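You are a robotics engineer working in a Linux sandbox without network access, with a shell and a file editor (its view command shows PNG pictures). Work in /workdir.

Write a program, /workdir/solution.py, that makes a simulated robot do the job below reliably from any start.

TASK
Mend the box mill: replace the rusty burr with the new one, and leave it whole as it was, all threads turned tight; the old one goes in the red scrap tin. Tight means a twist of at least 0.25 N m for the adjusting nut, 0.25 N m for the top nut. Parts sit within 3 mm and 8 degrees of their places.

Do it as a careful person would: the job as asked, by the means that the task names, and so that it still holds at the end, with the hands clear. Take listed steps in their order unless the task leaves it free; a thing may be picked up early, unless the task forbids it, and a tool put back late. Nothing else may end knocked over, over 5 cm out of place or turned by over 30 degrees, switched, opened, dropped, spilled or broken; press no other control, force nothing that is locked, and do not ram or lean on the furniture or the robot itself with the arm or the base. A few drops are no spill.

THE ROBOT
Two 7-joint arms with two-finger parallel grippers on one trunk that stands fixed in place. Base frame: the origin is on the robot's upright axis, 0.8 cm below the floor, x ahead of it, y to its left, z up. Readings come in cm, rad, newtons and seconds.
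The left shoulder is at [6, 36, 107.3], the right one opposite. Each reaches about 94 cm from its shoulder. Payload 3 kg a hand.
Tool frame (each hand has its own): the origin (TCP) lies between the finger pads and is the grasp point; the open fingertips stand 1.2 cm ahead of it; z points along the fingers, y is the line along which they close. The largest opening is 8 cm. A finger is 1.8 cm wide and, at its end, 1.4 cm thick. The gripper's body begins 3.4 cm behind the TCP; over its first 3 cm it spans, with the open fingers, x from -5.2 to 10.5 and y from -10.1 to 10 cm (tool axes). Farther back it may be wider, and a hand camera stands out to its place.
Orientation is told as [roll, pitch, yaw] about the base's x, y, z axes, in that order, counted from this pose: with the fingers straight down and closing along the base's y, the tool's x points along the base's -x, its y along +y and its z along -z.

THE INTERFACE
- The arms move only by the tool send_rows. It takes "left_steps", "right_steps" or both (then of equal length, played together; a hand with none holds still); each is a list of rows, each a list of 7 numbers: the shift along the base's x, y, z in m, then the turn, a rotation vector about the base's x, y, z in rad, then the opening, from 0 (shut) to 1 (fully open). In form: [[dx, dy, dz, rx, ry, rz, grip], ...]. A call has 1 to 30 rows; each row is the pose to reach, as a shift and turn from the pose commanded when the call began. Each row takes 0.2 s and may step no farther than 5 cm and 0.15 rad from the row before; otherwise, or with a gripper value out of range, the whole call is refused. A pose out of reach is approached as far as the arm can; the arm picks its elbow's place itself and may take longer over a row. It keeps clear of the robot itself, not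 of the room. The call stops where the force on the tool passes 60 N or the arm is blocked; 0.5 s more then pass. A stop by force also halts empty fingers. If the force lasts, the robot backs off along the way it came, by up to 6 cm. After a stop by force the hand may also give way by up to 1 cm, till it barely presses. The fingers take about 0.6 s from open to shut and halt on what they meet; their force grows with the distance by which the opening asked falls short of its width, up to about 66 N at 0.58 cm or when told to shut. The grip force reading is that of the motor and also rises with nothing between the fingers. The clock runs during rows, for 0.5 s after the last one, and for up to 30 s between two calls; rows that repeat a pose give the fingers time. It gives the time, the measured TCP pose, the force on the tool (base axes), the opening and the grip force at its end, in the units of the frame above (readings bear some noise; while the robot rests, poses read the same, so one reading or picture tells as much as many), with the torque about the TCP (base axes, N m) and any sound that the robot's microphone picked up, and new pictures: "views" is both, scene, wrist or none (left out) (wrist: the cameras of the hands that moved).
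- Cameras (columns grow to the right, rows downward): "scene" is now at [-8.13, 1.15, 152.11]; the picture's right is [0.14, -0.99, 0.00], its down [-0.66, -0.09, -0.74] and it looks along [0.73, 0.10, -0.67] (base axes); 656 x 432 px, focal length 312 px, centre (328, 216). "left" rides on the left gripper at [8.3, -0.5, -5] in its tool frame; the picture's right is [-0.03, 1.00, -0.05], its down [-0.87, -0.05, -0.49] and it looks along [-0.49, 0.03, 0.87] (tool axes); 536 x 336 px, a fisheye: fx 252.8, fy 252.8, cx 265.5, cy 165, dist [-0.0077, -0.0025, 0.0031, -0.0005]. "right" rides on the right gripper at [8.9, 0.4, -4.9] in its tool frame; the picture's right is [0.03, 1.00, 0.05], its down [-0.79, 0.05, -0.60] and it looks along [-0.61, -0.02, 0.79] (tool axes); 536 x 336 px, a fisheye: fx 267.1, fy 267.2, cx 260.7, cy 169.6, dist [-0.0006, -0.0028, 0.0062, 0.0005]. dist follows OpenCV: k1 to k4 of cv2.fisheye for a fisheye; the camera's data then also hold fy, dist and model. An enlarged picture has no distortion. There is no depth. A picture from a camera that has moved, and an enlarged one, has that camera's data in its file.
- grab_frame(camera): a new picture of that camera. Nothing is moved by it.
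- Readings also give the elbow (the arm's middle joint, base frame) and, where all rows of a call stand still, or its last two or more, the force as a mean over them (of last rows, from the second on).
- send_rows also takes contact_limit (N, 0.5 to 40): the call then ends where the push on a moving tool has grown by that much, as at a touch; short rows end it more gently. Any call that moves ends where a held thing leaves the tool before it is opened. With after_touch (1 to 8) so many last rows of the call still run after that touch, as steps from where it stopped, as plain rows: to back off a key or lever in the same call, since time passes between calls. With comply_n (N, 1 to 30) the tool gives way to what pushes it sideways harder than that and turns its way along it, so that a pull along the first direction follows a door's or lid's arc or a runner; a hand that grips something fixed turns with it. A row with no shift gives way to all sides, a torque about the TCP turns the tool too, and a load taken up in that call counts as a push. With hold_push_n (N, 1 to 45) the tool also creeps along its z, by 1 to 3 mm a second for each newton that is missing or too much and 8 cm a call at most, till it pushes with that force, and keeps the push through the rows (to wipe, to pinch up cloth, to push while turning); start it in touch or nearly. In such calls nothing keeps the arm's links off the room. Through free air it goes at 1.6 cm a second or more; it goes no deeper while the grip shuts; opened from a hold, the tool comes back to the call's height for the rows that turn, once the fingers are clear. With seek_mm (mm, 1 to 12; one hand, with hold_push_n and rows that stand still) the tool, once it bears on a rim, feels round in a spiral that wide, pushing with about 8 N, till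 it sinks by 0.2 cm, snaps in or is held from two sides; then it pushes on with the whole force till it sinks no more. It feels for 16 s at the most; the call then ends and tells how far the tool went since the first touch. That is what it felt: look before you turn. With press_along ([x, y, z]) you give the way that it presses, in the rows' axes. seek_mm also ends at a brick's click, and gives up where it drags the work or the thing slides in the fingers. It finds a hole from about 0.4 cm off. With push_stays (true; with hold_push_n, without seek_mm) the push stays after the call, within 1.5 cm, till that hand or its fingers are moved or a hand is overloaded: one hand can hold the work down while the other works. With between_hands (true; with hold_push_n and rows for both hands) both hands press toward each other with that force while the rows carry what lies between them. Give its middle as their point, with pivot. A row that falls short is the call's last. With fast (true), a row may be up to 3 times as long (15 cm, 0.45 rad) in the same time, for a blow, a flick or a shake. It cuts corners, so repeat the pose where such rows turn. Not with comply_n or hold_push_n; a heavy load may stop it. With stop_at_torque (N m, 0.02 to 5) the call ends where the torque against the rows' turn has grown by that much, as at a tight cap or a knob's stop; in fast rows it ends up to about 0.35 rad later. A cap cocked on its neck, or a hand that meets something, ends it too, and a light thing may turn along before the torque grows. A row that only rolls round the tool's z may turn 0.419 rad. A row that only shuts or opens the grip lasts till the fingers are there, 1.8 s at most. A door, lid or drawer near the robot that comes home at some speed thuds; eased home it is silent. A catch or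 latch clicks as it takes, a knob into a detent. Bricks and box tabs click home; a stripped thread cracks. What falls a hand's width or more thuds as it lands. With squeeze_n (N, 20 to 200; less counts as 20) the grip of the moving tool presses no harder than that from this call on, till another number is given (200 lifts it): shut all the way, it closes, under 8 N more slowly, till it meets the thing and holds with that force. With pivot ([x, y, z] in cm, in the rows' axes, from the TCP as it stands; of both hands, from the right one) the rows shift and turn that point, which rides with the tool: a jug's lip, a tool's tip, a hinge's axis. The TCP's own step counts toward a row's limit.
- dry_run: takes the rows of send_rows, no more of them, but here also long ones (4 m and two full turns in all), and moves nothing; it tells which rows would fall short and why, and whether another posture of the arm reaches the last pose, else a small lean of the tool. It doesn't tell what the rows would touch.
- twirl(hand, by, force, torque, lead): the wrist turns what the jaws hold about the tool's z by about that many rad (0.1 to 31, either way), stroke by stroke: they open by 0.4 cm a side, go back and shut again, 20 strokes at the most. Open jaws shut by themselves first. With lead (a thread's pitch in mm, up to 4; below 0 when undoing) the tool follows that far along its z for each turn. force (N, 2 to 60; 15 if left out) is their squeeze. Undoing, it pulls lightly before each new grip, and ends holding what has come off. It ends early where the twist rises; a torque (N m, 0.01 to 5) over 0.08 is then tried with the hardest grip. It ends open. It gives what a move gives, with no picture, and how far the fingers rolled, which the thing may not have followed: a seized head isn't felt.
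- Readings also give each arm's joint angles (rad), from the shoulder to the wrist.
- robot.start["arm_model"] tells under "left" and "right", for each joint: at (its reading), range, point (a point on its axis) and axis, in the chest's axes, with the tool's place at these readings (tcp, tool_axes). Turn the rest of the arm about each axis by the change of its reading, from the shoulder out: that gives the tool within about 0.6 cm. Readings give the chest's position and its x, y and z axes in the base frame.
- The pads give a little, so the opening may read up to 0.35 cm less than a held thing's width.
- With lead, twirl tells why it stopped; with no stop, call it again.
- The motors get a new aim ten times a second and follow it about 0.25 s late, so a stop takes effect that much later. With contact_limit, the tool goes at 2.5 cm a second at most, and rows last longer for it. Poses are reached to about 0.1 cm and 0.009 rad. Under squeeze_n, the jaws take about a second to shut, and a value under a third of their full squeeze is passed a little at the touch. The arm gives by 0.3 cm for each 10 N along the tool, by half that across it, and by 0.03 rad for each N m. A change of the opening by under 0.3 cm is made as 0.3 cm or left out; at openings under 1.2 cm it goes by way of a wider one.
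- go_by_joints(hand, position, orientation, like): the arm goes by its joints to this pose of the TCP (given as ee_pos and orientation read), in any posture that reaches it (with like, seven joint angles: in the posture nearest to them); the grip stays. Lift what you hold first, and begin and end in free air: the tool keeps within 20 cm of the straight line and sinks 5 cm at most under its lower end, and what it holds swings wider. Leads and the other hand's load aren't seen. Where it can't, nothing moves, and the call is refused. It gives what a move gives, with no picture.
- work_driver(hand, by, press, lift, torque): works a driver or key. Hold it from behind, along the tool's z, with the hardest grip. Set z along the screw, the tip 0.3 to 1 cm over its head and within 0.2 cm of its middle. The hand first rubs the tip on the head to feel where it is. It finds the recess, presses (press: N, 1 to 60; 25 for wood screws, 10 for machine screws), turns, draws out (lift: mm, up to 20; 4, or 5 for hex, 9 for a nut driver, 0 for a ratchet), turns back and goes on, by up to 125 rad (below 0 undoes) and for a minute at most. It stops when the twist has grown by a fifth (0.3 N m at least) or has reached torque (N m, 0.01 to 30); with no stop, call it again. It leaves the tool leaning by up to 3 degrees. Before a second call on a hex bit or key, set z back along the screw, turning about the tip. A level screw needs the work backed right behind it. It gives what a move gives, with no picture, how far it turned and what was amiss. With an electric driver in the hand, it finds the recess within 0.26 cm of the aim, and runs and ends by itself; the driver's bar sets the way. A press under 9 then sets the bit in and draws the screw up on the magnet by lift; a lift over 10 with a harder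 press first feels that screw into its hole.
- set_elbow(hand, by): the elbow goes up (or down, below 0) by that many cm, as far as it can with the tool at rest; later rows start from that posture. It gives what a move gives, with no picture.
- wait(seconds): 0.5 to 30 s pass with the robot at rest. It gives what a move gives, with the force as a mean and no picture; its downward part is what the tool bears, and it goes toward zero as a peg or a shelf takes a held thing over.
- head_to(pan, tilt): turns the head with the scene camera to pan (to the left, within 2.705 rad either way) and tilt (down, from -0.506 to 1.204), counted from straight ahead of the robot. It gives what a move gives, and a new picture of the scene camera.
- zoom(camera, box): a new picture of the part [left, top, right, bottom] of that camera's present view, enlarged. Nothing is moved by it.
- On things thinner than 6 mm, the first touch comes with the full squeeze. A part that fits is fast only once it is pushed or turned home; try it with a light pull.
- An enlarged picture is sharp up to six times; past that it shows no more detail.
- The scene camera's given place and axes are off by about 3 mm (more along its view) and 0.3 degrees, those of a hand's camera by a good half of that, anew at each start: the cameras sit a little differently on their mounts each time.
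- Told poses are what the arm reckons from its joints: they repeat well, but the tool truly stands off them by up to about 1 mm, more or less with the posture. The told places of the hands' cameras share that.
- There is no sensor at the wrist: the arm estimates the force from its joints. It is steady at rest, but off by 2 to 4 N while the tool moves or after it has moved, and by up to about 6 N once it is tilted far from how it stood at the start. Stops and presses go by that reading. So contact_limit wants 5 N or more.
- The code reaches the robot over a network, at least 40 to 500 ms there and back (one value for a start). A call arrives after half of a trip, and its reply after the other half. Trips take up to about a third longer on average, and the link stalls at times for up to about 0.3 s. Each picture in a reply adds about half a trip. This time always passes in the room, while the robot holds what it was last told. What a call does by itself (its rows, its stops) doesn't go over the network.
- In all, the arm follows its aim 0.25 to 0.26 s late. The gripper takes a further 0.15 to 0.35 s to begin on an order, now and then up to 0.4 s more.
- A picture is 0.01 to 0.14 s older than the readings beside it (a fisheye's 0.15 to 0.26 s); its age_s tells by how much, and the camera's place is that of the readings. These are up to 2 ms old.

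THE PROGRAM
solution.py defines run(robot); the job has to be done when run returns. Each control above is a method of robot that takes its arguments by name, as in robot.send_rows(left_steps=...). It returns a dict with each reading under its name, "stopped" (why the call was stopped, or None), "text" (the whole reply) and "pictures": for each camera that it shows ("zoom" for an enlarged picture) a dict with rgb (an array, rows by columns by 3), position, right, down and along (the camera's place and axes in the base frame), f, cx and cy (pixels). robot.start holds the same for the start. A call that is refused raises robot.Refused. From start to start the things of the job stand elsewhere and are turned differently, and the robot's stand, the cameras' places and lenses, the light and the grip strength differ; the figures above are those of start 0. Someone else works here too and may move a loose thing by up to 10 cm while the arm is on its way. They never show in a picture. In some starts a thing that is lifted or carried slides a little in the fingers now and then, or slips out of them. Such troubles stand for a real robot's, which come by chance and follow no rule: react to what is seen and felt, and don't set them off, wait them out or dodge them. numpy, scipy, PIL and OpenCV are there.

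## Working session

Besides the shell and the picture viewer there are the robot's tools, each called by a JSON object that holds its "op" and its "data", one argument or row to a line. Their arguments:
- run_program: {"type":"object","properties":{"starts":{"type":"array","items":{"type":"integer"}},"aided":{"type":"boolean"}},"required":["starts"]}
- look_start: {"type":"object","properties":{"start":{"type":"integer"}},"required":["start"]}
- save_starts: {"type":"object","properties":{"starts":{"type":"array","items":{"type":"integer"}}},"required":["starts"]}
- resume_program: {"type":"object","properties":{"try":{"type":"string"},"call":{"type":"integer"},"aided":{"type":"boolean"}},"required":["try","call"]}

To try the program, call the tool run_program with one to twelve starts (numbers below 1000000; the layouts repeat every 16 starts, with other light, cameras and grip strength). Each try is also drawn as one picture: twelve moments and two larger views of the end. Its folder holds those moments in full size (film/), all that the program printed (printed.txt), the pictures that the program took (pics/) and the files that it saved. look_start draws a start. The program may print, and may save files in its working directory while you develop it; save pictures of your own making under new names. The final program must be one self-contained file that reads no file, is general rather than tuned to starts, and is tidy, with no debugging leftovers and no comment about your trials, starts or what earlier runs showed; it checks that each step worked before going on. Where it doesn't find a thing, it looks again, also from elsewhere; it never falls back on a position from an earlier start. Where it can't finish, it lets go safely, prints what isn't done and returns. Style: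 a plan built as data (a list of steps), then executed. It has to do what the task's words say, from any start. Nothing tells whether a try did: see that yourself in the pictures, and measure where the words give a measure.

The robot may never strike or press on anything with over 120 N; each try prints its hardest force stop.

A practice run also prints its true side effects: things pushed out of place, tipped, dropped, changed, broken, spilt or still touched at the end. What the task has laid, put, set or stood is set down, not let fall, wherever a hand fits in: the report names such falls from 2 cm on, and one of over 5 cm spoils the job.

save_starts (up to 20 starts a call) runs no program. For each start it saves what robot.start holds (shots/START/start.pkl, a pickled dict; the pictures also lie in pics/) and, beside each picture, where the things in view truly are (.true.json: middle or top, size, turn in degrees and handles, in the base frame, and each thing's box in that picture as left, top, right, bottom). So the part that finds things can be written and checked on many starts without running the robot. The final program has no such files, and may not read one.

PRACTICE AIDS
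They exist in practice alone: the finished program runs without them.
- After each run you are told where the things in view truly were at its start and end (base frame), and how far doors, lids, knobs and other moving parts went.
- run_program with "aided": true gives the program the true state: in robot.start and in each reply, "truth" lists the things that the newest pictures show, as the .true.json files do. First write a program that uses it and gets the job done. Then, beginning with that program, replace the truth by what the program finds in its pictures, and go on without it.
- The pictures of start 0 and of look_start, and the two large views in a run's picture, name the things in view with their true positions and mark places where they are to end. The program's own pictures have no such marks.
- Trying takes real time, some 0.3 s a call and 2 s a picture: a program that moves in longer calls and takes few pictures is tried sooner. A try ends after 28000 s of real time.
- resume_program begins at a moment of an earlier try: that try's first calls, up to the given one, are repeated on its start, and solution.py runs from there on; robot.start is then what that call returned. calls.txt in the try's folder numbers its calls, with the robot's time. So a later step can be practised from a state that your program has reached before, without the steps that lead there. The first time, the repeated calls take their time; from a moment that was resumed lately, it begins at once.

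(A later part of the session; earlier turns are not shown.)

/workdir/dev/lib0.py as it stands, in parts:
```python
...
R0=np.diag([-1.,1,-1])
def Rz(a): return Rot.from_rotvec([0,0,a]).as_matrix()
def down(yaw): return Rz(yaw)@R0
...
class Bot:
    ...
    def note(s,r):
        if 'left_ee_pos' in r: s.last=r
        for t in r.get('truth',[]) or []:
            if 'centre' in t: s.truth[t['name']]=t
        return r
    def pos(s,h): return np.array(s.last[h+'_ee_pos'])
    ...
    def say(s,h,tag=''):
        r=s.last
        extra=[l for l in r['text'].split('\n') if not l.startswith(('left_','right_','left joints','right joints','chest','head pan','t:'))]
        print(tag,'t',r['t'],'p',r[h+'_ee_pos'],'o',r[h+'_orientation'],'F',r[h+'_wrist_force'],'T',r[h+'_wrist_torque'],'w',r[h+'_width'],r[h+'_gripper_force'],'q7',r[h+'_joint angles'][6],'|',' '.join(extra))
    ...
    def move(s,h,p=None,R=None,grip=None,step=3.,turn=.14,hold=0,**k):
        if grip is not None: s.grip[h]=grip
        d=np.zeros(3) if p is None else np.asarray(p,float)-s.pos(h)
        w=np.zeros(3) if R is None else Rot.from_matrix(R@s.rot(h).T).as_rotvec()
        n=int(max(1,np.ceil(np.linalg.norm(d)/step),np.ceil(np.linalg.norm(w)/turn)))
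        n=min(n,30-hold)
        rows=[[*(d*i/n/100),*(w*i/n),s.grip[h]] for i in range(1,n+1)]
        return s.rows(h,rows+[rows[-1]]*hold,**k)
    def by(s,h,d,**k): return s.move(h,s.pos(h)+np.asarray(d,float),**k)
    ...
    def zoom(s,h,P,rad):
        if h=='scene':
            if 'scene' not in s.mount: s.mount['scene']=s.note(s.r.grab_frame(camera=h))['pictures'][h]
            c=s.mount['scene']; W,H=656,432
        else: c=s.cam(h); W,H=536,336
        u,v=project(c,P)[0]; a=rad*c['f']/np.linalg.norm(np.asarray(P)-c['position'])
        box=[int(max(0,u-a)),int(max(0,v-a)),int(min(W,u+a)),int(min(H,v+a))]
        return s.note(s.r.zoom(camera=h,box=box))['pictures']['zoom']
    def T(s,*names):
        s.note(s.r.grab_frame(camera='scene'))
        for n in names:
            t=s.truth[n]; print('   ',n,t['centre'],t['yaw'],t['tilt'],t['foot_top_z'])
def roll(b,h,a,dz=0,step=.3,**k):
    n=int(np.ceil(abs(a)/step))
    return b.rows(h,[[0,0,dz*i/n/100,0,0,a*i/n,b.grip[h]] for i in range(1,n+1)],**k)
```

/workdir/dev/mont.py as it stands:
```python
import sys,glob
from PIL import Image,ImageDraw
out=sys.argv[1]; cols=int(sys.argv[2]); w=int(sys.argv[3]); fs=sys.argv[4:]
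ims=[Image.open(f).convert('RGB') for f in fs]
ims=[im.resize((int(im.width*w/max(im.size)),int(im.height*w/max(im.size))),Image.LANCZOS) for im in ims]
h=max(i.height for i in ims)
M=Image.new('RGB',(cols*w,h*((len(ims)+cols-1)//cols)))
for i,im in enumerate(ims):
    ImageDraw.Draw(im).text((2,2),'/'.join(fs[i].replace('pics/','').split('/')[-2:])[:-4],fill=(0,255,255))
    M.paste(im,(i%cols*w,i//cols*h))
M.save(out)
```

{"op": "resume_program", "data": {
  "try": "005_start0",
  "call": 49,
  "aided": true
}}

```text
start 0: the program ran to its end; ended at 312 s after 29 calls; force stops 0; side effects: mill handle is still touched; picture: runs/006_start0/film.png
truly, at the start (base frame, cm): wooden box mill middle [62.5, 16.7, 86.3], turned -73.0 degrees; new burr middle [59.4, 5.3, 79.8], turned 20.0 degrees; mill bridge middle [63.0, 16.9, 90.5], turned -73.0 degrees; box mill handle middle [64.2, 12.9, 93.8], turned -73.0 degrees; adjusting nut middle [63.0, 16.9, 91.5], turned -73.0 degrees; top nut middle [63.0, 16.9, 94.8], turned 178.0 degrees; rusty burr middle [63.0, 16.9, 88.1], turned -73.0 degrees; red scrap tin top [65.9, -10.7, 78.4], turned 123.0 degrees; measure button middle [47.8, 52.8, 79.8], slid to -0.0 (shut 0.0, open 0.3); laser measure middle [49.3, 54.0, 78.2], turned 38.0 degrees; red scrap tin middle [65.9, -10.7, 78.8], turned 33.0 degrees
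truly, at the end (base frame, cm): wooden box mill middle [62.5, 16.8, 86.3], turned -73.0 degrees; new burr middle [59.4, 5.3, 79.8], turned 20.0 degrees; mill bridge middle [62.9, 16.9, 90.5], turned -73.0 degrees; box mill handle middle [64.5, 13.1, 97.3], turned -68.0 degrees; adjusting nut middle [62.9, 16.9, 91.5], turned -73.0 degrees; top nut middle [58.0, 36.0, 79.1], turned -62.0 degrees; rusty burr middle [62.9, 16.9, 88.1], turned -73.0 degrees; red scrap tin top [65.9, -10.7, 78.4], turned 123.0 degrees; mending board middle [67.6, 15.8, 77.4], turned -78.0 degrees; red scrap tin middle [65.9, -10.7, 78.8], turned 33.0 degrees; box mill leaflet middle [100.9, 11.4, 90.1], turned -73.0 degrees; glass water bottle middle [84.0, 48.1, 91.8], turned 66.0 degrees; wire bail middle [84.0, 48.1, 106.1], turned to 0.0 degrees (shut 0.0, open 115.0)
truly, parts that move: measure button slides from 0 (shut) to 3 (open) mm: -0 at the start, -0 to -0 on the way, -0 at the end; wire bail turns from 0 (shut) to 115 (open) degrees: 0 at the start, 0 to 0 on the way, 0 at the end
 t 286.4 p [62.92, 16.96, 99.13] o [0.002, -0.002, 1.237] F [0.8, -0.7, 0.5] T [-0.05, 0.1, 0.03] w 2.48 25.4 q7 1.553 | 
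 t 290.7 p [58.05, 35.97, 80.98] o [0.0, 0.002, 0.302] F [-0.3, -1.0, -0.1] T [-0.14, -0.05, 0.09] w 2.48 25.1 q7 0.239 | 
 t 293.4 p [58.1, 36.0, 79.36] o [0.0, 0.003, 0.302] F [1.0, -0.2, 1.7] T [-0.13, 0.11, 0.17] w 2.48 25.0 q7 0.234 | stopped in row 10 (left hand): the force on the tool changed by as much as was asked; the commanded pose now lies on the row's line, as far along as the tool got
    top nut [58.1, 36.0, 79.1] -62.0 0 [78.0, 80.2]
    top nut [58.0, 36.0, 79.1] -62.0 0 [78.0, 80.2]
 t 299.8 p [69.98, 18.92, 100.01] o [0.003, 0.002, 0.302] F [-0.3, 0.0, 1.0] T [-0.17, 0.01, 0.05] w 4.38 0.0 q7 0.562 | 
 t 301.3 p [62.87, 16.86, 97.99] o [-0.002, -0.005, 0.295] F [-1.6, -0.7, 0.9] T [0.05, -0.09, -0.01] w 4.38 0.0 q7 0.623 | 
    box mill handle [64.5, 13.1, 93.8] -68.0 8 [90.9, 96.6]
 t 304.4 p [64.57, 13.26, 99.0] o [0.0, 0.003, -1.188] F [0.0, -1.1, 0.8] T [-0.06, 0.09, -0.11] w 3.18 0.0 q7 -0.768 | 
 t 306.4 p [64.39, 13.1, 92.91] o [0.0, 0.002, -1.185] F [-0.2, -1.0, 1.8] T [-0.04, 0.13, 0.05] w 3.18 0.2 q7 -0.745 | 
 t 308.6 p [64.42, 13.1, 92.87] o [0.0, 0.002, -1.187] F [0.0, -0.2, 1.0] T [-0.12, 0.11, -0.03] w 1.23 34.7 q7 -0.745 | 
    box mill handle [64.5, 13.1, 93.8] -69.0 8 [91.0, 96.6]
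 t 311.8 p [64.42, 13.15, 96.42] o [0.0, 0.002, -1.185] F [0.9, -0.8, -0.6] T [-0.19, 0.11, -0.07] w 1.23 35.1 q7 -0.756 | 
    box mill handle [64.5, 13.1, 97.3] -68.0 7 [94.5, 100.1]
    wooden box mill [62.5, 16.8, 86.3] -73.0 0 [78.0, 94.7]
```

```bash
cd /workdir; python3 dev/mont.py pics/m.png 3 420 $(ls runs/006_start0/pics/*zoom.png | tail -9)
```

```text
(no output)
```

View /workdir/pics/m.png

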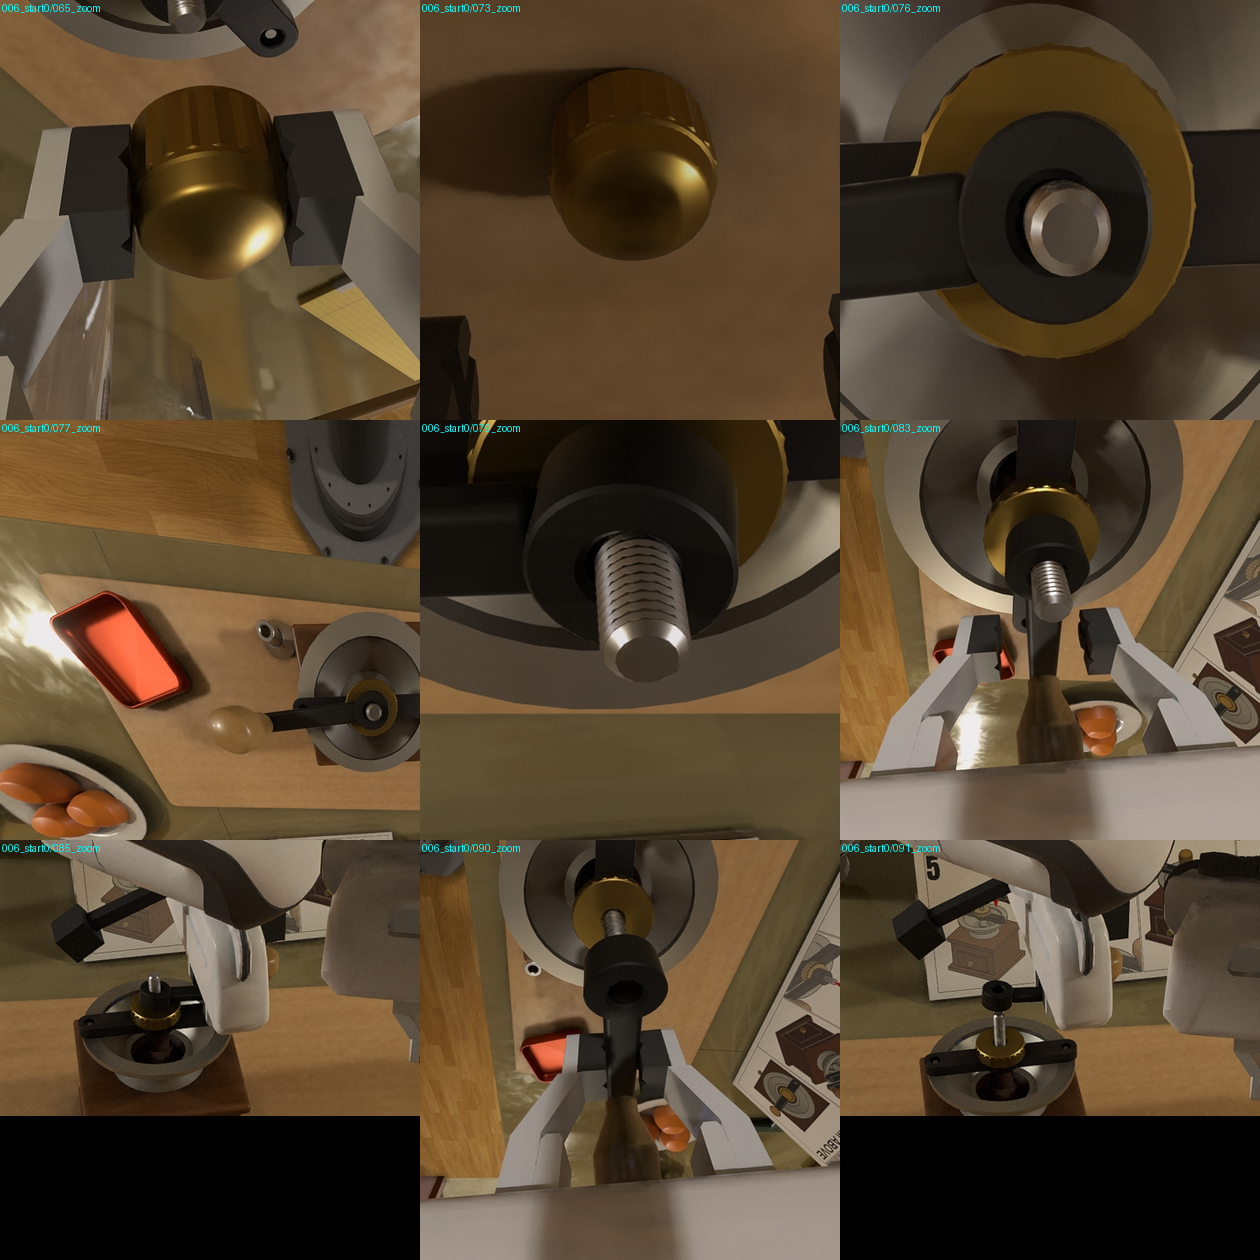

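```bash
cd /workdir; tail -1 runs/006_start0/calls.txt; cat > dev/e1.py <<'EOF'
def run(robot):
    b=Bot(robot); h='left'; b.grip[h]=0
    N=np.array([62.93,16.9,94.8])
    b.by(h,[0,0,2]);
    b.move(h,[68,36,99]); 
    b.move(h,[68,36,81]); b.say(h)
    b.by(h,[0,0,-3],step=.2,contact_limit=6); b.say(h)
    b.T('box mill handle')
    b.move(h,grip=.4); b.by(h,[0,0,6]); b.T('box mill handle')
    b.zoom(h,b.truth['box mill handle']['centre'],7)
    b.by(h,[0,0,15])
    b.move(h,[N[0],N[1],99],down(-2.5),grip=.62); b.say(h)
    b.move(h,[N[0],N[1],92.4],down(-2.5),step=1); b.say(h)
    for i in range(7):
        b.move(h,grip=0,squeeze_n=40); b.say(h,'grip')
        if i==0:
            for k in range(2):
                roll(b,h,.25,step=.1); b.say(h); b.T('adjusting nut','wooden box mill','mill bridge')
            roll(b,h,3.,dz=.05)
        else: roll(b,h,3.5,dz=.06)
        b.say(h); b.T('adjusting nut')
        z=b.pos(h)[2]
        r=b.by(h,[0,0,.4],step=.05,contact_limit=6); b.say(h,'pull'); b.T('adjusting nut','wooden box mill')
        if b.truth['wooden box mill']['foot_top_z'][0]<78.05 and not r['stopped']: break
        b.move(h,[*b.pos(h)[:2],z],step=.1)
        b.move(h,grip=.62); roll(b,h,-3.5,step=.4)
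EOF
cat dev/lib0.py dev/e1.py > solution.py
```

```text
78 312.1 s zoom
```

{"op": "resume_program", "data": {
  "try": "006_start0",
  "call": 78,
  "aided": true
}}

```text
start 0: the program ran to its end; ended at 410 s after 73 calls; force stops 0; side effects: the hand isn't clear of mill bridge; picture: runs/007_start0/film.png
truly, at the start (base frame, cm): wooden box mill middle [62.5, 16.7, 86.3], turned -73.0 degrees; new burr middle [59.4, 5.3, 79.8], turned 20.0 degrees; mill bridge middle [63.0, 16.9, 90.5], turned -73.0 degrees; box mill handle middle [64.2, 12.9, 93.8], turned -73.0 degrees; adjusting nut middle [63.0, 16.9, 91.5], turned -73.0 degrees; top nut middle [63.0, 16.9, 94.8], turned 178.0 degrees; rusty burr middle [63.0, 16.9, 88.1], turned -73.0 degrees; red scrap tin top [65.9, -10.7, 78.4], turned 123.0 degrees; measure button middle [47.8, 52.8, 79.8], slid to -0.0 (shut 0.0, open 0.3); laser measure middle [49.3, 54.0, 78.2], turned 38.0 degrees; red scrap tin middle [65.9, -10.7, 78.8], turned 33.0 degrees
truly, at the end (base frame, cm): wooden box mill middle [62.5, 16.8, 86.3], turned -73.0 degrees; new burr middle [59.4, 5.3, 79.8], turned 20.0 degrees; mill bridge middle [62.9, 17.0, 90.5], turned -73.0 degrees; box mill handle middle [68.0, 36.4, 80.1], turned -67.0 degrees; adjusting nut middle [62.9, 16.9, 92.0], turned -109.0 degrees; top nut middle [58.0, 36.0, 79.1], turned -62.0 degrees; rusty burr middle [62.9, 17.0, 88.1], turned -73.0 degrees; red scrap tin top [65.9, -10.7, 78.4], turned 123.0 degrees; mending board middle [67.6, 15.8, 77.4], turned -78.0 degrees; red scrap tin middle [65.9, -10.7, 78.8], turned 33.0 degrees; glass water bottle middle [84.0, 48.1, 91.8], turned 66.0 degrees; box mill leaflet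 middle [100.9, 11.4, 90.1], turned -73.0 degrees; measure button middle [47.8, 52.8, 79.8], slid to -0.0 (shut 0.0, open 0.3); laser measure middle [49.3, 54.0, 78.2], turned 38.0 degrees
truly, parts that move: measure button slides from 0 (shut) to 3 (open) mm: -0 at the start, -0 to -0 on the way, -0 at the end
02, 1.004] F [-1.5, -2.1, 0.6] T [0.03, -0.04, -0.04] w 3.51 38.2 q7 1.293 | stopped in row 7 (left hand): the force on the tool changed by as much as was asked; the commanded pose now lies on the row's line, as far along as the tool got
    adjusting nut [62.9, 16.9, 91.8] 9.0 0 [91.3, 92.3]
    wooden box mill [62.5, 16.8, 86.3] -73.0 0 [78.0, 94.7]
grip t 377.5 p [62.9, 16.94, 92.69] o [-0.003, 0.005, -2.503] F [-1.3, -0.8, 1.6] T [-0.29, -0.03, 0.08] w 3.58 38.7 q7 -2.042 | 
 t 380.5 p [62.93, 16.94, 92.76] o [-0.001, 0.004, 1.002] F [-0.1, -0.9, 1.4] T [-0.04, 0.24, -0.06] w 3.58 38.6 q7 1.297 | 
    adjusting nut [62.9, 16.9, 91.9] -150.0 0 [91.3, 92.4]
pull t 382.7 p [62.93, 16.94, 92.76] o [-0.002, 0.004, 0.998] F [-0.6, -0.3, 1.4] T [-0.04, 0.24, -0.06] w 3.58 38.7 q7 1.293 | stopped in row 8 (left hand): the force on the tool changed by as much as was asked; the commanded pose now lies on the row's line, as far along as the tool got
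    adjusting nut [62.9, 16.9, 91.9] -150.0 0 [91.3, 92.4]
    wooden box mill [62.5, 16.8, 86.3] -73.0 0 [78.0, 94.7]
grip t 388.7 p [62.94, 16.94, 92.77] o [-0.003, 0.003, -2.501] F [-0.1, -2.2, 1.8] T [-0.01, -0.02, -0.06] w 3.56 37.8 q7 -2.04 | 
 t 391.7 p [62.92, 16.93, 92.86] o [-0.003, 0.002, 1.004] F [0.6, -0.7, 0.9] T [-0.2, 0.17, 0.06] w 3.55 38.9 q7 1.304 | 
    adjusting nut [62.9, 16.9, 91.9] 50.0 0 [91.4, 92.5]
pull t 394.0 p [62.92, 16.93, 92.86] o [-0.004, 0.002, 1.0] F [-0.8, -0.2, 0.8] T [-0.19, 0.19, 0.07] w 3.55 38.7 q7 1.3 | stopped in row 8 (left hand): the force on the tool changed by as much as was asked; the commanded pose now lies on the row's line, as far along as the tool got
    adjusting nut [62.9, 16.9, 91.9] 50.0 0 [91.4, 92.5]
    wooden box mill [62.5, 16.8, 86.3] -73.0 0 [78.0, 94.7]
grip t 400.0 p [62.96, 16.97, 92.89] o [-0.002, 0.002, -2.496] F [1.2, 0.3, 0.1] T [-0.22, 0.15, 0.03] w 3.49 39.7 q7 -2.035 | 
 t 403.0 p [62.93, 16.94, 92.96] o [0.0, 0.002, 1.004] F [0.4, -0.2, 0.1] T [-0.22, 0.04, -0.1] w 3.49 38.9 q7 1.307 | 
    adjusting nut [62.9, 16.9, 92.0] -109.0 0 [91.5, 92.6]
pull t 405.3 p [62.93, 16.94, 92.96] o [0.0, 0.002, 1.002] F [-0.6, -0.3, -0.7] T [-0.22, 0.06, -0.07] w 3.49 39.5 q7 1.306 | stopped in row 8 (left hand): the force on the tool changed by as much as was asked; the commanded pose now lies on the row's line, as far along as the tool got
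    adjusting nut [62.9, 16.9, 92.0] -109.0 0 [91.5, 92.6]
    wooden box mill [62.5, 16.8, 86.3] -73.0 0 [78.0, 94.7]
```

```bash
cd /workdir; head -c 4000 runs/007_start0/printed.txt | cut -c1-190
```

```text
 t 317.2 p [68.01, 35.99, 81.0] o [0.002, 0.002, -1.187] F [1.5, -0.3, 0.4] T [-0.22, 0.29, 0.09] w 1.23 34.1 q7 -1.14 | 
 t 319.4 p [68.05, 36.03, 79.74] o [0.0, 0.0, -1.185] F [-0.3, -0.1, 1.3] T [-0.14, 0.06, 0.11] w 1.22 34.3 q7 -1.154 | stopped in row 8 (left hand): the force on the tool changed by as much
    box mill handle [68.1, 36.0, 80.6] -68.0 7 [77.9, 83.4]
    box mill handle [68.0, 36.4, 80.1] -67.0 0 [78.0, 82.3]
 t 326.4 p [63.0, 16.83, 98.93] o [-0.001, 0.0, -2.5] F [0.0, -0.7, 1.3] T [-0.23, 0.03, -0.07] w 4.92 0.0 q7 -2.107 | 
 t 328.4 p [62.88, 16.89, 92.36] o [-0.001, 0.0, -2.498] F [0.3, -1.0, 1.4] T [-0.13, 0.18, 0.11] w 4.92 0.1 q7 -2.073 | 
grip t 329.9 p [62.9, 16.86, 92.37] o [-0.001, 0.0, -2.498] F [1.2, -3.4, 1.0] T [-0.26, 0.09, 0.14] w 3.52 38.9 q7 -2.075 | 
 t 331.1 p [62.9, 16.86, 92.37] o [-0.002, -0.002, -2.251] F [0.1, -4.8, 0.9] T [-0.03, -0.07, 0.14] w 3.52 38.6 q7 -1.84 | 
    adjusting nut [62.9, 16.9, 91.5] -58.0 0 [91.0, 92.0]
    wooden box mill [62.5, 16.8, 86.3] -73.0 0 [78.0, 94.7]
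    mill bridge [62.9, 16.9, 90.5] -73.0 0 [90.0, 91.0]
 t 332.5 p [62.91, 16.85, 92.38] o [-0.004, -0.002, -2.004] F [0.9, -4.4, 0.4] T [-0.13, 0.02, 0.03] w 3.52 38.4 q7 -1.604 | 
    adjusting nut [62.9, 16.9, 91.5] -44.0 0 [91.0, 92.0]
    wooden box mill [62.5, 16.8, 86.3] -73.0 0 [78.0, 94.7]
    mill bridge [62.9, 16.9, 90.5] -73.0 0 [90.0, 91.0]
 t 335.2 p [62.95, 16.94, 92.42] o [-0.005, 0.002, 1.005] F [0.6, -1.8, 0.3] T [-0.24, 0.13, 0.21] w 3.52 38.3 q7 1.272 | 
    adjusting nut [62.9, 16.9, 91.6] 128.0 0 [91.0, 92.1]
pull t 337.3 p [62.95, 16.94, 92.42] o [-0.007, 0.0, 1.0] F [-1.2, -0.8, 0.3] T [-0.26, 0.0, 0.2] w 3.52 38.6 q7 1.269 | stopped in row 7 (left hand): the force on the tool changed by as muc
    adjusting nut [62.9, 16.9, 91.6] 128.0 0 [91.0, 92.1]
    wooden box mill [62.5, 16.8, 86.3] -73.0 0 [78.0, 94.7]
grip t 343.4 p [62.94, 16.93, 92.44] o [0.0, 0.003, -2.498] F [-0.8, -0.6, 1.8] T [-0.28, -0.14, 0.1] w 3.58 38.6 q7 -2.059 | 
 t 346.4 p [62.92, 16.9, 92.53] o [0.0, -0.003, 1.004] F [0.6, -0.1, 2.1] T [-0.22, 0.22, -0.03] w 3.58 39.4 q7 1.288 | 
    adjusting nut [62.9, 16.9, 91.6] -31.0 0 [91.1, 92.2]
pull t 348.8 p [62.92, 16.9, 92.53] o [0.0, -0.004, 1.002] F [-0.5, 0.3, 1.9] T [-0.22, 0.22, 0.0] w 3.58 38.9 q7 1.286 | stopped in row 8 (left hand): the force on the tool changed by as mu
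    adjusting nut [62.9, 16.9, 91.6] -31.0 0 [91.1, 92.2]
    wooden box mill [62.5, 16.8, 86.3] -73.0 0 [78.0, 94.7]
grip t 355.1 p [62.91, 16.91, 92.55] o [0.0, 0.003, -2.501] F [0.7, -0.4, 0.4] T [-0.27, 0.14, -0.1] w 3.54 38.5 q7 -2.054 | 
 t 358.1 p [62.95, 16.94, 92.6] o [-0.003, -0.003, 1.002] F [-0.9, -2.1, 2.7] T [-0.14, 0.11, 0.07] w 3.54 38.5 q7 1.293 | 
    adjusting nut [62.9, 16.9, 91.7] 169.0 0 [91.2, 92.3]
pull t 360.4 p [62.95, 16.94, 92.6] o [-0.003, -0.003, 0.998] F [-1.7, -1.3, 2.6] T [-0.15, 0.09, 0.06] w 3.54 38.1 q7 1.288 | stopped in row 8 (left hand): the force on the tool changed by 
    adjusting nut [62.9, 16.9, 91.7] 168.0 0 [91.2, 92.3]
    wooden box mill [62.5, 16.8, 86.3] -73.0 0 [78.0, 94.7]
grip t 366.4 p [62.94, 16.93, 92.6] o [-0.003, 0.002, -2.498] F [0.9, -0.6, 2.7] T [-0.18, 0.03, 0.14] w 3.51 37.9 q7 -2.044 | 
 t 369.4 p [62.93, 16.95, 92.68] o [-0.005, 0.002, 1.006] F [-0.5, -1.7, 0.6] T [0.03, -0.05, -0.08] w 3.51 38.6 q7 1.297 | 
    adjusting nut [62.9, 16.9, 91.8] 9.0 0 [91.3, 92.3]
pull t 371.5 p [62.93, 16.95, 92.68] o [-0.005, 0.002, 1.004] F [-1.5, -2.1, 0.6] T [0.03, -0.04, -0.04] w 3.51 38.2 q7 1.293 | stopped in row 7 (left hand): the force on the tool changed by
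```

```bash
cd /workdir; tail -1 runs/007_start0/calls.txt; cat > dev/e1.py <<'EOF'
import time
def run(robot):
    b=Bot(robot); h='left'; b.grip[h]=.62
    N=np.array([62.93,16.93,94.8]); t0=time.time()
    b.move(h,[N[0],N[1],92.6],down(-3.7)); b.say(h)
    z=92.6
    for i in range(32):
        b.move(h,grip=0,squeeze_n=30)
        roll(b,h,5.2,dz=.11,step=.4); z+=.11
        r=b.by(h,[0,0,.4],step=.1,contact_limit=7); print(i,round(time.time()-t0),r['t'],b.pos(h),r[h+'_wrist_force'],r['stopped'] and 'held',end=''); b.T('adjusting nut')
        if not r['stopped']: break
        b.move(h,[N[0],N[1],z],grip=.62); roll(b,h,-5.2,step=.4)
    b.T('wooden box mill')
    b.zoom(h,b.pos(h),4)
EOF
cat dev/lib0.py dev/e1.py > solution.py
```

```text
151 409.9 s send_rows
```

{"op": "resume_program", "data": {
  "try": "007_start0",
  "call": 151,
  "aided": true
}}

```text
start 0: the program ran to its end; ended at 442 s after 20 calls; force stops 0; side effects: mill adjuster is still touched; picture: runs/008_start0/film.png
truly, at the start (base frame, cm): wooden box mill middle [62.5, 16.7, 86.3], turned -73.0 degrees; new burr middle [59.4, 5.3, 79.8], turned 20.0 degrees; mill bridge middle [63.0, 16.9, 90.5], turned -73.0 degrees; box mill handle middle [64.2, 12.9, 93.8], turned -73.0 degrees; adjusting nut middle [63.0, 16.9, 91.5], turned -73.0 degrees; top nut middle [63.0, 16.9, 94.8], turned 178.0 degrees; rusty burr middle [63.0, 16.9, 88.1], turned -73.0 degrees; red scrap tin top [65.9, -10.7, 78.4], turned 123.0 degrees; measure button middle [47.8, 52.8, 79.8], slid to -0.0 (shut 0.0, open 0.3); laser measure middle [49.3, 54.0, 78.2], turned 38.0 degrees; red scrap tin middle [65.9, -10.7, 78.8], turned 33.0 degrees
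truly, at the end (base frame, cm): wooden box mill middle [62.5, 16.8, 86.3], turned -73.0 degrees; new burr middle [59.4, 5.3, 79.8], turned 20.0 degrees; mill bridge middle [62.9, 17.0, 90.5], turned -73.0 degrees; box mill handle middle [68.0, 36.4, 80.1], turned -67.0 degrees; adjusting nut middle [62.9, 16.9, 92.7], turned 66.0 degrees; top nut middle [58.0, 36.0, 79.1], turned -62.0 degrees; rusty burr middle [62.9, 17.0, 88.1], turned -73.0 degrees; red scrap tin top [65.9, -10.7, 78.4], turned 123.0 degrees; mending board middle [67.6, 15.8, 77.4], turned -78.0 degrees; red scrap tin middle [65.9, -10.7, 78.8], turned 33.0 degrees; glass water bottle middle [84.0, 48.1, 91.8], turned 66.0 degrees; box mill leaflet middle [100.9, 11.4, 90.1], turned -73.0 degrees; measure button middle [47.8, 52.8, 79.8], slid to -0.0 (shut 0.0, open 0.3); laser measure middle [49.3, 54.0, 78.2], turned 38.0 degrees
truly, parts that move: measure button slides from 0 (shut) to 3 (open) mm: -0 at the start, -0 to -0 on the way, -0 at the end; wire bail turns from 0 (shut) to 115 (open) degrees: 0 at the start, 0 to 0 on the way, 0 at the end
 t 412.4 p [62.97, 16.99, 92.52] o [-0.003, -0.009, 2.592] F [-0.3, -0.8, 2.2] T [-0.25, 0.03, -0.04] w 4.99 0.0 q7 -3.154 | 
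0 23 419.2 [62.93 16.95 92.66] [-1.3, -1.5, 1.6] held    adjusting nut [62.9, 16.9, 92.1] -170.0 0 [91.6, 92.7]
1 46 430.4 [62.96 16.92 92.78] [-1.1, 0.6, 1.5] held    adjusting nut [62.9, 16.9, 92.2] 128.0 0 [91.7, 92.8]
2 67 441.7 [62.91 16.93 93.3 ] [0.5, -0.2, 1.0] None    adjusting nut [62.9, 16.9, 92.7] 66.0 0 [92.1, 93.2]
    wooden box mill [62.5, 16.8, 86.3] -73.0 0 [78.0, 94.7]
```

```bash
cd /workdir; tail -1 runs/008_start0/calls.txt; cat > dev/e1.py <<'EOF'
def lean(yaw,t): return Rz(yaw)@Rot.from_rotvec([0,t,0]).as_matrix()@R0
def run(robot):
    b=Bot(robot); h='left'; b.grip[h]=0
    N=np.array([62.93,16.93,94.8])
    b.move(h,[N[0],N[1],97],step=.3,contact_limit=8); b.say(h); b.T('adjusting nut')
    b.move(h,R=down(.3)); b.zoom(h,b.pos(h)-[0,0,1],3.5)
    b.move(h,[59,28.5,97]); 
    b.move(h,[59,28.5,81],down(-1.27)); b.say(h)
    b.by(h,[0,0,-3],step=.2,contact_limit=6); b.say(h)
    b.move(h,grip=.62); b.by(h,[0,0,6]); b.T('adjusting nut')
    b.zoom(h,b.truth['adjusting nut']['centre'],3.5)
    b.by(h,[0,0,14])
    a=np.radians(-73); u=np.array([np.cos(a),np.sin(a),0]); G=N+3*u
    b.move(h,[G[0],G[1],99],down(a),grip=.42); b.zoom(h,N-[0,0,4],6.5)
    b.move(h,[G[0],G[1],91.35],step=.4,contact_limit=8); b.say(h)
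    b.move(h,grip=0,squeeze_n=40); b.say(h)
    b.by(h,[0,0,5.5],step=.4,contact_limit=8); b.say(h);b.T('mill bridge','wooden box mill')
    b.zoom(h,b.pos(h)-4*u,6)
    b.move(h,[61,43,97],down(.3)); 
    b.move(h,[61,43,81]); b.say(h)
    b.by(h,[0,0,-3],step=.2,contact_limit=6); b.say(h)
    b.move(h,grip=.42); b.by(h,[0,0,8]); b.T('mill bridge')
    b.zoom(h,b.truth['mill bridge']['centre'],7)
    b.by(h,[0,0,14])
    b.move(h,[N[0],N[1],99],down(-1.5),grip=.4); b.zoom(h,N-[0,0,4],6.5)
    b.move(h,[N[0],N[1],99],lean(-3.3,.6)); b.say(h)
    b.move(h,[N[0],N[1],89.6],step=.4,contact_limit=7); b.say(h)
    b.zoom(h,b.pos(h),5); b.zoom('scene',b.pos(h),12)
    b.move(h,grip=0,squeeze_n=40); b.say(h)
    b.by(h,[0,0,9.5],step=.4,contact_limit=8); b.say(h);b.T('rusty burr','wooden box mill')
    b.zoom(h,b.pos(h),4)
EOF
cat dev/lib0.py dev/e1.py > solution.py
```

```text
171 442.3 s zoom
```

{"op": "resume_program", "data": {
  "try": "008_start0",
  "call": 171,
  "aided": true
}}

```text
start 0: the program ran to its end; ended at 504 s after 39 calls; force stops 0; side effects: mill burr old is still touched; picture: runs/009_start0/film.png
truly, at the start (base frame, cm): wooden box mill middle [62.5, 16.7, 86.3], turned -73.0 degrees; new burr middle [59.4, 5.3, 79.8], turned 20.0 degrees; mill bridge middle [63.0, 16.9, 90.5], turned -73.0 degrees; box mill handle middle [64.2, 12.9, 93.8], turned -73.0 degrees; adjusting nut middle [63.0, 16.9, 91.5], turned -73.0 degrees; top nut middle [63.0, 16.9, 94.8], turned 178.0 degrees; rusty burr middle [63.0, 16.9, 88.1], turned -73.0 degrees; red scrap tin top [65.9, -10.7, 78.4], turned 123.0 degrees; measure button middle [47.8, 52.8, 79.8], slid to -0.0 (shut 0.0, open 0.3); laser measure middle [49.3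, 54.0, 78.2], turned 38.0 degrees; red scrap tin middle [65.9, -10.7, 78.8], turned 33.0 degrees
truly, at the end (base frame, cm): wooden box mill middle [62.5, 16.8, 86.3], turned -73.0 degrees; new burr middle [59.4, 5.3, 79.8], turned 20.0 degrees; mill bridge middle [58.2, 42.2, 78.5], turned 17.0 degrees; box mill handle middle [68.0, 36.4, 80.1], turned -67.0 degrees; adjusting nut middle [59.0, 28.5, 78.5], turned -89.0 degrees; top nut middle [58.0, 36.0, 79.1], turned -62.0 degrees; rusty burr middle [62.9, 16.9, 97.7], turned -75.0 degrees; red scrap tin top [65.9, -10.7, 78.4], turned 123.0 degrees; mending board middle [67.6, 15.8, 77.4], turned -78.0 degrees; red scrap tin middle [65.9, -10.7, 78.8], turned 33.0 degrees; bottle stopper middle [84.0, 48.1, 106.7], turned 66.0 degrees; glass water bottle middle [84.0, 48.1, 91.8], turned 66.0 degrees; box mill leaflet middle [100.9, 11.4, 90.1], turned -73.0 degrees; measure button middle [47.8, 52.8, 79.8], slid to -0.0 (shut 0.0, open 0.3); laser measure middle [49.3, 54.0, 78.2], turned 38.0 degrees
truly, parts that move: measure button slides from 0 (shut) to 3 (open) mm: -0 at the start, -0 to -0 on the way, -0 at the end
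 t 445.6 p [62.96, 16.95, 97.08] o [-0.002, -0.007, 1.511] F [2.3, -0.7, -1.0] T [-0.26, 0.31, -0.15] w 3.55 26.5 q7 1.812 | 
    adjusting nut [62.9, 16.9, 96.5] 66.0 0 [95.9, 97.0]
 t 453.1 p [58.97, 28.41, 81.02] o [0.0, -0.004, -1.263] F [-1.1, -1.0, 2.7] T [-0.1, -0.05, 0.01] w 3.49 31.1 q7 -1.045 | 
 t 455.9 p [58.98, 28.52, 79.21] o [0.0, 0.002, -1.269] F [-0.1, -1.0, 2.4] T [-0.13, 0.16, 0.1] w 3.49 30.9 q7 -1.035 | stopped in row 11 (left hand): the force on the tool changed by as much as was asked; the commanded pose now lies on the row's line, as far along as the tool got
    adjusting nut [59.0, 28.5, 78.5] -89.0 0 [78.0, 79.1]
 t 466.3 p [63.83, 14.13, 91.29] o [0.002, -0.002, -1.278] F [-0.2, 0.0, 1.4] T [-0.22, 0.09, 0.08] w 3.4 0.0 q7 -0.827 | 
 t 467.9 p [63.83, 14.12, 91.31] o [0.002, -0.002, -1.276] F [-0.2, -0.2, 1.4] T [-0.2, 0.11, 0.1] w 1.67 37.6 q7 -0.827 | 
 t 471.3 p [63.85, 14.13, 96.84] o [0.002, -0.004, -1.278] F [0.1, -1.6, -0.6] T [-0.18, 0.05, -0.02] w 1.67 37.6 q7 -0.848 | 
    mill bridge [63.0, 17.0, 96.0] -73.0 0 [95.5, 96.5]
    wooden box mill [62.5, 16.8, 86.3] -73.0 0 [78.0, 94.7]
 t 476.4 p [61.03, 43.09, 80.96] o [0.007, 0.003, 0.3] F [0.2, -0.6, 0.0] T [-0.11, 0.03, 0.1] w 1.67 37.6 q7 0.147 | 
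 t 479.3 p [61.02, 43.08, 79.31] o [0.007, 0.002, 0.3] F [-0.8, -0.7, 1.4] T [-0.1, -0.14, 0.01] w 1.67 37.4 q7 0.145 | stopped in row 11 (left hand): the force on the tool changed by as much as was asked; the commanded pose now lies on the row's line, as far along as the tool got
    mill bridge [58.2, 42.2, 78.5] 17.0 0 [78.0, 78.9]
 t 490.6 p [62.9, 16.98, 99.0] o [-0.007, 0.599, 2.985] F [0.9, 1.9, 2.3] T [-0.16, 0.08, -0.16] w 3.37 0.0 q7 -2.299 | 
 t 495.9 p [63.03, 16.93, 89.52] o [-0.005, 0.599, 2.981] F [0.1, 0.7, 3.2] T [-0.16, 0.27, -0.13] w 3.37 0.0 q7 -1.58 | 
 t 498.0 p [63.03, 16.93, 89.56] o [-0.005, 0.599, 2.981] F [0.2, 0.8, 3.4] T [-0.18, 0.28, -0.14] w 1.56 36.3 q7 -1.583 | 
 t 503.5 p [63.02, 16.92, 99.08] o [-0.005, 0.599, 2.981] F [0.6, 0.5, 0.2] T [-0.12, 0.18, -0.33] w 1.56 36.0 q7 -2.32 | 
    rusty burr [62.9, 16.9, 97.7] -76.0 0 [95.9, 99.5]
    wooden box mill [62.5, 16.8, 86.3] -73.0 0 [78.0, 94.7]
```

```bash
cd /workdir; python3 dev/mont.py pics/m.png 3 420 $(ls runs/009_start0/pics/*zoom.png | tail -9)
```

```text
(no output)
```

View /workdir/pics/m.png

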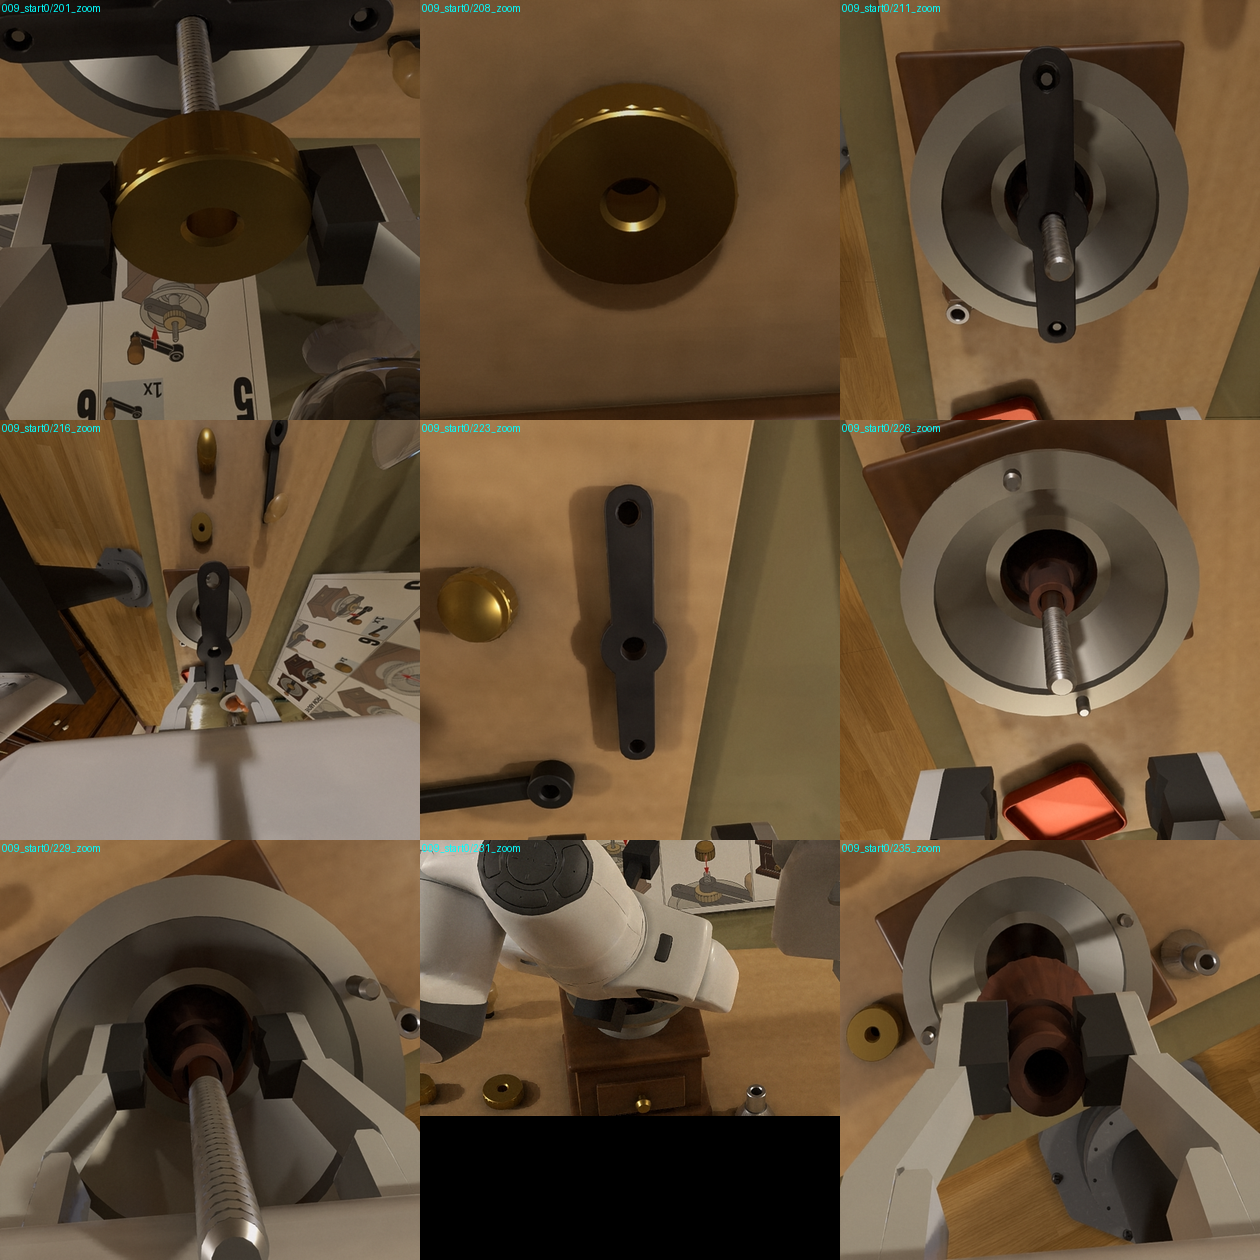

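```bash
cd /workdir; tail -1 runs/009_start0/calls.txt; cat > dev/e1.py <<'EOF'
def lean(yaw,t): return Rz(yaw)@Rot.from_rotvec([0,t,0]).as_matrix()@R0
def run(robot):
    b=Bot(robot); h='left'; b.grip[h]=0
    def S(tag):
        r=b.last; print(tag,r['t'],r[h+'_ee_pos'],r[h+'_orientation'][2],r[h+'_wrist_force'],r[h+'_wrist_torque'][2],r[h+'_width'],(r['stopped'] or '')[:60],r.get('sound',''),end=''); 
    N=np.array([62.93,16.93,94.8])
    b.move(h,[65.9,-10.7,99],lean(-3.7,.6)); 
    b.move(h,[65.9,-10.7,83.5]); b.zoom(h,b.pos(h)-[0,0,4],8)
    b.by(h,[0,0,-3],step=.2,contact_limit=6); S('tin')
    b.move(h,grip=.42); b.by(h,[0,0,6]); b.T('rusty burr')
    b.move(h,[59.4,5.3,99],lean(-2.3,.6))
    b.move(h,[59.4,5.3,86],step=.5,contact_limit=8); S('over'); b.zoom(h,[59.4,5.3,80],4); b.zoom('scene',b.pos(h),15)
    b.move(h,[59.4,5.3,81.15],step=.5,contact_limit=8); S('at')
    b.move(h,grip=0,squeeze_n=40); S('grip')
    b.by(h,[0,0,18]);  b.move(h,[N[0],N[1],99],lean(-3.3,.6)); b.T('new burr'); b.zoom(h,b.pos(h),4)
    d=N-b.truth['new burr']['centre']; d[2]=0
    b.by(h,d); b.by(h,[0,0,-10.5],step=.4,contact_limit=7); S('burr'); b.T('new burr')
    b.move(h,grip=.42); b.by(h,[0,0,10],step=1.5)
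    b.move(h,[61,43,99],down(-1.5)); b.move(h,[61.02,43.08,83],down(.3)); b.move(h,[61.02,43.08,79.35],step=1)
    b.move(h,grip=0); b.by(h,[0,0,17.5])
    b.move(h,[63.83,14.12,96.5],down(-1.276)); b.move(h,[63.83,14.12,90.5],step=.3,contact_limit=7); S('bridge'); b.T('mill bridge')
    b.move(h,grip=.42); b.by(h,[0,0,7],step=1.5)
    b.move(h,[58.98,28.52,98],down(-1.269),grip=.62);b.move(h,[58.98,28.52,82]);b.move(h,[58.98,28.52,79.35],step=1); b.move(h,grip=0)
    b.by(h,[0,0,17.5]); b.move(h,[62.95,16.94,96.6],down(1.3)); b.move(h,[62.95,16.94,92],step=.3,contact_limit=6); S('nut'); b.T('adjusting nut')
    for i in range(7):
        roll(b,h,-5,dz=-.1,step=.4,stop_at_torque=.35); S('on'); b.T('adjusting nut')
        b.move(h,grip=.62); roll(b,h,1.3-(b.last[h+'_orientation'][2]-1.4)%(2*np.pi)-1.4+2*np.pi,step=.4); b.move(h,grip=0)
EOF
cat dev/lib0.py dev/e1.py > solution.py
```

```text
210 503.8 s zoom
```

{"op": "resume_program", "data": {
  "try": "009_start0",
  "call": 210,
  "aided": true
}}

```text
start 0: the program ran to its end; ended at 646 s after 77 calls; force stops 0; side effects: mill adjuster is still touched; picture: runs/010_start0/film.png
truly, at the start (base frame, cm): wooden box mill middle [62.5, 16.7, 86.3], turned -73.0 degrees; new burr middle [59.4, 5.3, 79.8], turned 20.0 degrees; mill bridge middle [63.0, 16.9, 90.5], turned -73.0 degrees; box mill handle middle [64.2, 12.9, 93.8], turned -73.0 degrees; adjusting nut middle [63.0, 16.9, 91.5], turned -73.0 degrees; top nut middle [63.0, 16.9, 94.8], turned 178.0 degrees; rusty burr middle [63.0, 16.9, 88.1], turned -73.0 degrees; red scrap tin top [65.9, -10.7, 78.4], turned 123.0 degrees; measure button middle [47.8, 52.8, 79.8], slid to -0.0 (shut 0.0, open 0.3); laser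 measure middle [49.3, 54.0, 78.2], turned 38.0 degrees; red scrap tin middle [65.9, -10.7, 78.8], turned 33.0 degrees
truly, at the end (base frame, cm): wooden box mill middle [62.5, 16.8, 86.3], turned -73.0 degrees; new burr middle [59.4, 5.3, 79.8], turned 20.0 degrees; mill bridge middle [62.9, 16.9, 90.5], turned -73.0 degrees; box mill handle middle [68.0, 36.4, 80.1], turned -67.0 degrees; adjusting nut middle [62.9, 16.9, 91.6], turned 67.0 degrees; top nut middle [58.0, 36.0, 79.1], turned -62.0 degrees; rusty burr middle [65.7, -10.6, 80.2], turned -99.0 degrees; red scrap tin top [65.9, -10.7, 78.4], turned 123.0 degrees; mending board middle [67.6, 15.8, 77.4], turned -78.0 degrees; red scrap tin middle [65.9, -10.7, 78.8], turned 33.0 degrees; glass water bottle middle [84.0, 48.1, 91.8], turned 66.0 degrees; box mill leaflet middle [100.9, 11.4, 90.1], turned -73.0 degrees; measure button middle [47.8, 52.8, 79.8], slid to -0.0 (shut 0.0, open 0.3); laser measure middle [49.3, 54.0, 78.2], turned 38.0 degrees
truly, parts that move: measure button slides from 0 (shut) to 3 (open) mm: -0 at the start, -0 to -0 on the way, -0 at the end
tin 510.9 [65.83, -10.69, 82.24] 2.588 [1.4, 0.0, 1.1] 0.02 1.56 stopped in row 9 (left hand): the force on the tool changed      rusty burr [65.7, -10.6, 80.2] -99.0 0 [78.4, 81.9]
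over 520.3 [59.8, 4.09, 86.77] 3.1 [-0.1, 1.3, 3.7] -0.11 3.35 stopped in row 25 (left hand): the force on the tool changed at 521.9 [59.76, 4.1, 86.74] 3.093 [0.2, 0.4, 2.3] -0.13 3.35 stopped in row 3 (left hand): the force on the tool changed  grip 523.7 [59.76, 4.04, 86.74] 3.096 [-1.6, -0.3, 5.1] 0.1 0.0      new burr [59.4, 5.3, 79.8] 20.0 0 [78.0, 81.5]
burr 534.4 [66.45, 28.49, 88.61] 2.984 [0.6, 1.6, 0.6] -0.04 0.0      new burr [59.4, 5.3, 79.8] 20.0 0 [78.0, 81.5]
bridge 557.2 [63.88, 14.09, 91.36] -1.267 [-1.4, -1.5, 0.2] 0.06 1.67 stopped in row 21 (left hand): the force on the tool changed     mill bridge [63.0, 16.9, 90.5] -73.0 0 [90.0, 91.0]
nut 577.3 [62.93, 16.94, 93.18] 1.304 [0.7, -1.2, 0.7] 0.09 3.49 stopped in row 13 (left hand): the force on the tool changed     adjusting nut [62.9, 16.9, 92.3] 58.0 0 [91.7, 92.8]
on 581.4 [62.92, 16.97, 93.09] 2.59 [-0.2, -0.6, 0.1] 0.04 3.49      adjusting nut [62.9, 16.9, 92.2] 132.0 0 [91.6, 92.7]
on 589.6 [62.88, 16.97, 93.06] 0.033 [0.3, -2.0, 1.0] 0.1 3.58 stopped in row 4 (left hand): the torque grew by the amount      adjusting nut [62.9, 16.9, 92.1] 59.0 0 [91.6, 92.7]
on 598.3 [62.93, 16.94, 92.94] 2.58 [1.9, -2.4, 1.2] 0.03 3.49      adjusting nut [62.9, 16.9, 92.0] 132.0 0 [91.5, 92.6]
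on 608.1 [62.94, 16.92, 92.83] 2.587 [-0.4, 0.1, 1.4] 0.06 3.58      adjusting nut [62.9, 16.9, 91.9] -154.0 0 [91.4, 92.5]
on 618.1 [62.93, 16.96, 92.79] 2.583 [-0.5, -2.3, 1.1] 0.06 3.51      adjusting nut [62.9, 16.9, 91.8] -80.0 0 [91.3, 92.4]
on 629.4 [62.93, 16.93, 92.63] 2.58 [-0.3, -0.3, 0.9] 0.04 3.56      adjusting nut [62.9, 16.9, 91.7] -7.0 0 [91.2, 92.3]
on 640.0 [62.86, 16.95, 92.53] 2.579 [0.0, -0.2, 2.0] -0.06 3.54      adjusting nut [62.9, 16.9, 91.6] 67.0 0 [91.1, 92.1]
```

```bash
cd /workdir; tail -1 runs/010_start0/calls.txt; cat > dev/e1.py <<'EOF'
def run(robot):
    b=Bot(robot); h='left'; b.grip[h]=0
    def S(tag):
        r=b.last; print(tag,r[h+'_ee_pos'][2],r[h+'_orientation'][2],r[h+'_wrist_force'],r[h+'_wrist_torque'][2],r[h+'_width'],(r['stopped'] or '')[:16],[v for k,v in r.items() if 'sound' in k or 'hear' in k],end=''); 
        b.T(); print([b.truth[n]['yaw'] for n in('adjusting nut','wooden box mill','mill bridge')],b.truth['adjusting nut']['centre'])
    roll(b,h,-1.5,dz=-.03); S('a')
    for i in range(17):
        roll(b,h,-.12,step=.06); S('a')
        if b.truth['wooden box mill']['yaw']<-80: break
    r=b.note(robot.wait(seconds=1)); S('wait')
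    b.move(h,grip=.62); S('open')
    b.move(h,grip=0,squeeze_n=200); S('grip')
    b.by(h,[0,0,1.2],step=.2,hold=4); S('lift'); b.T('wooden box mill')
    b.by(h,[0,0,-1.2],step=.2,hold=4); S('down')
EOF
cat dev/lib0.py dev/e1.py > solution.py
```

```text
287 645.9 s send_rows
```

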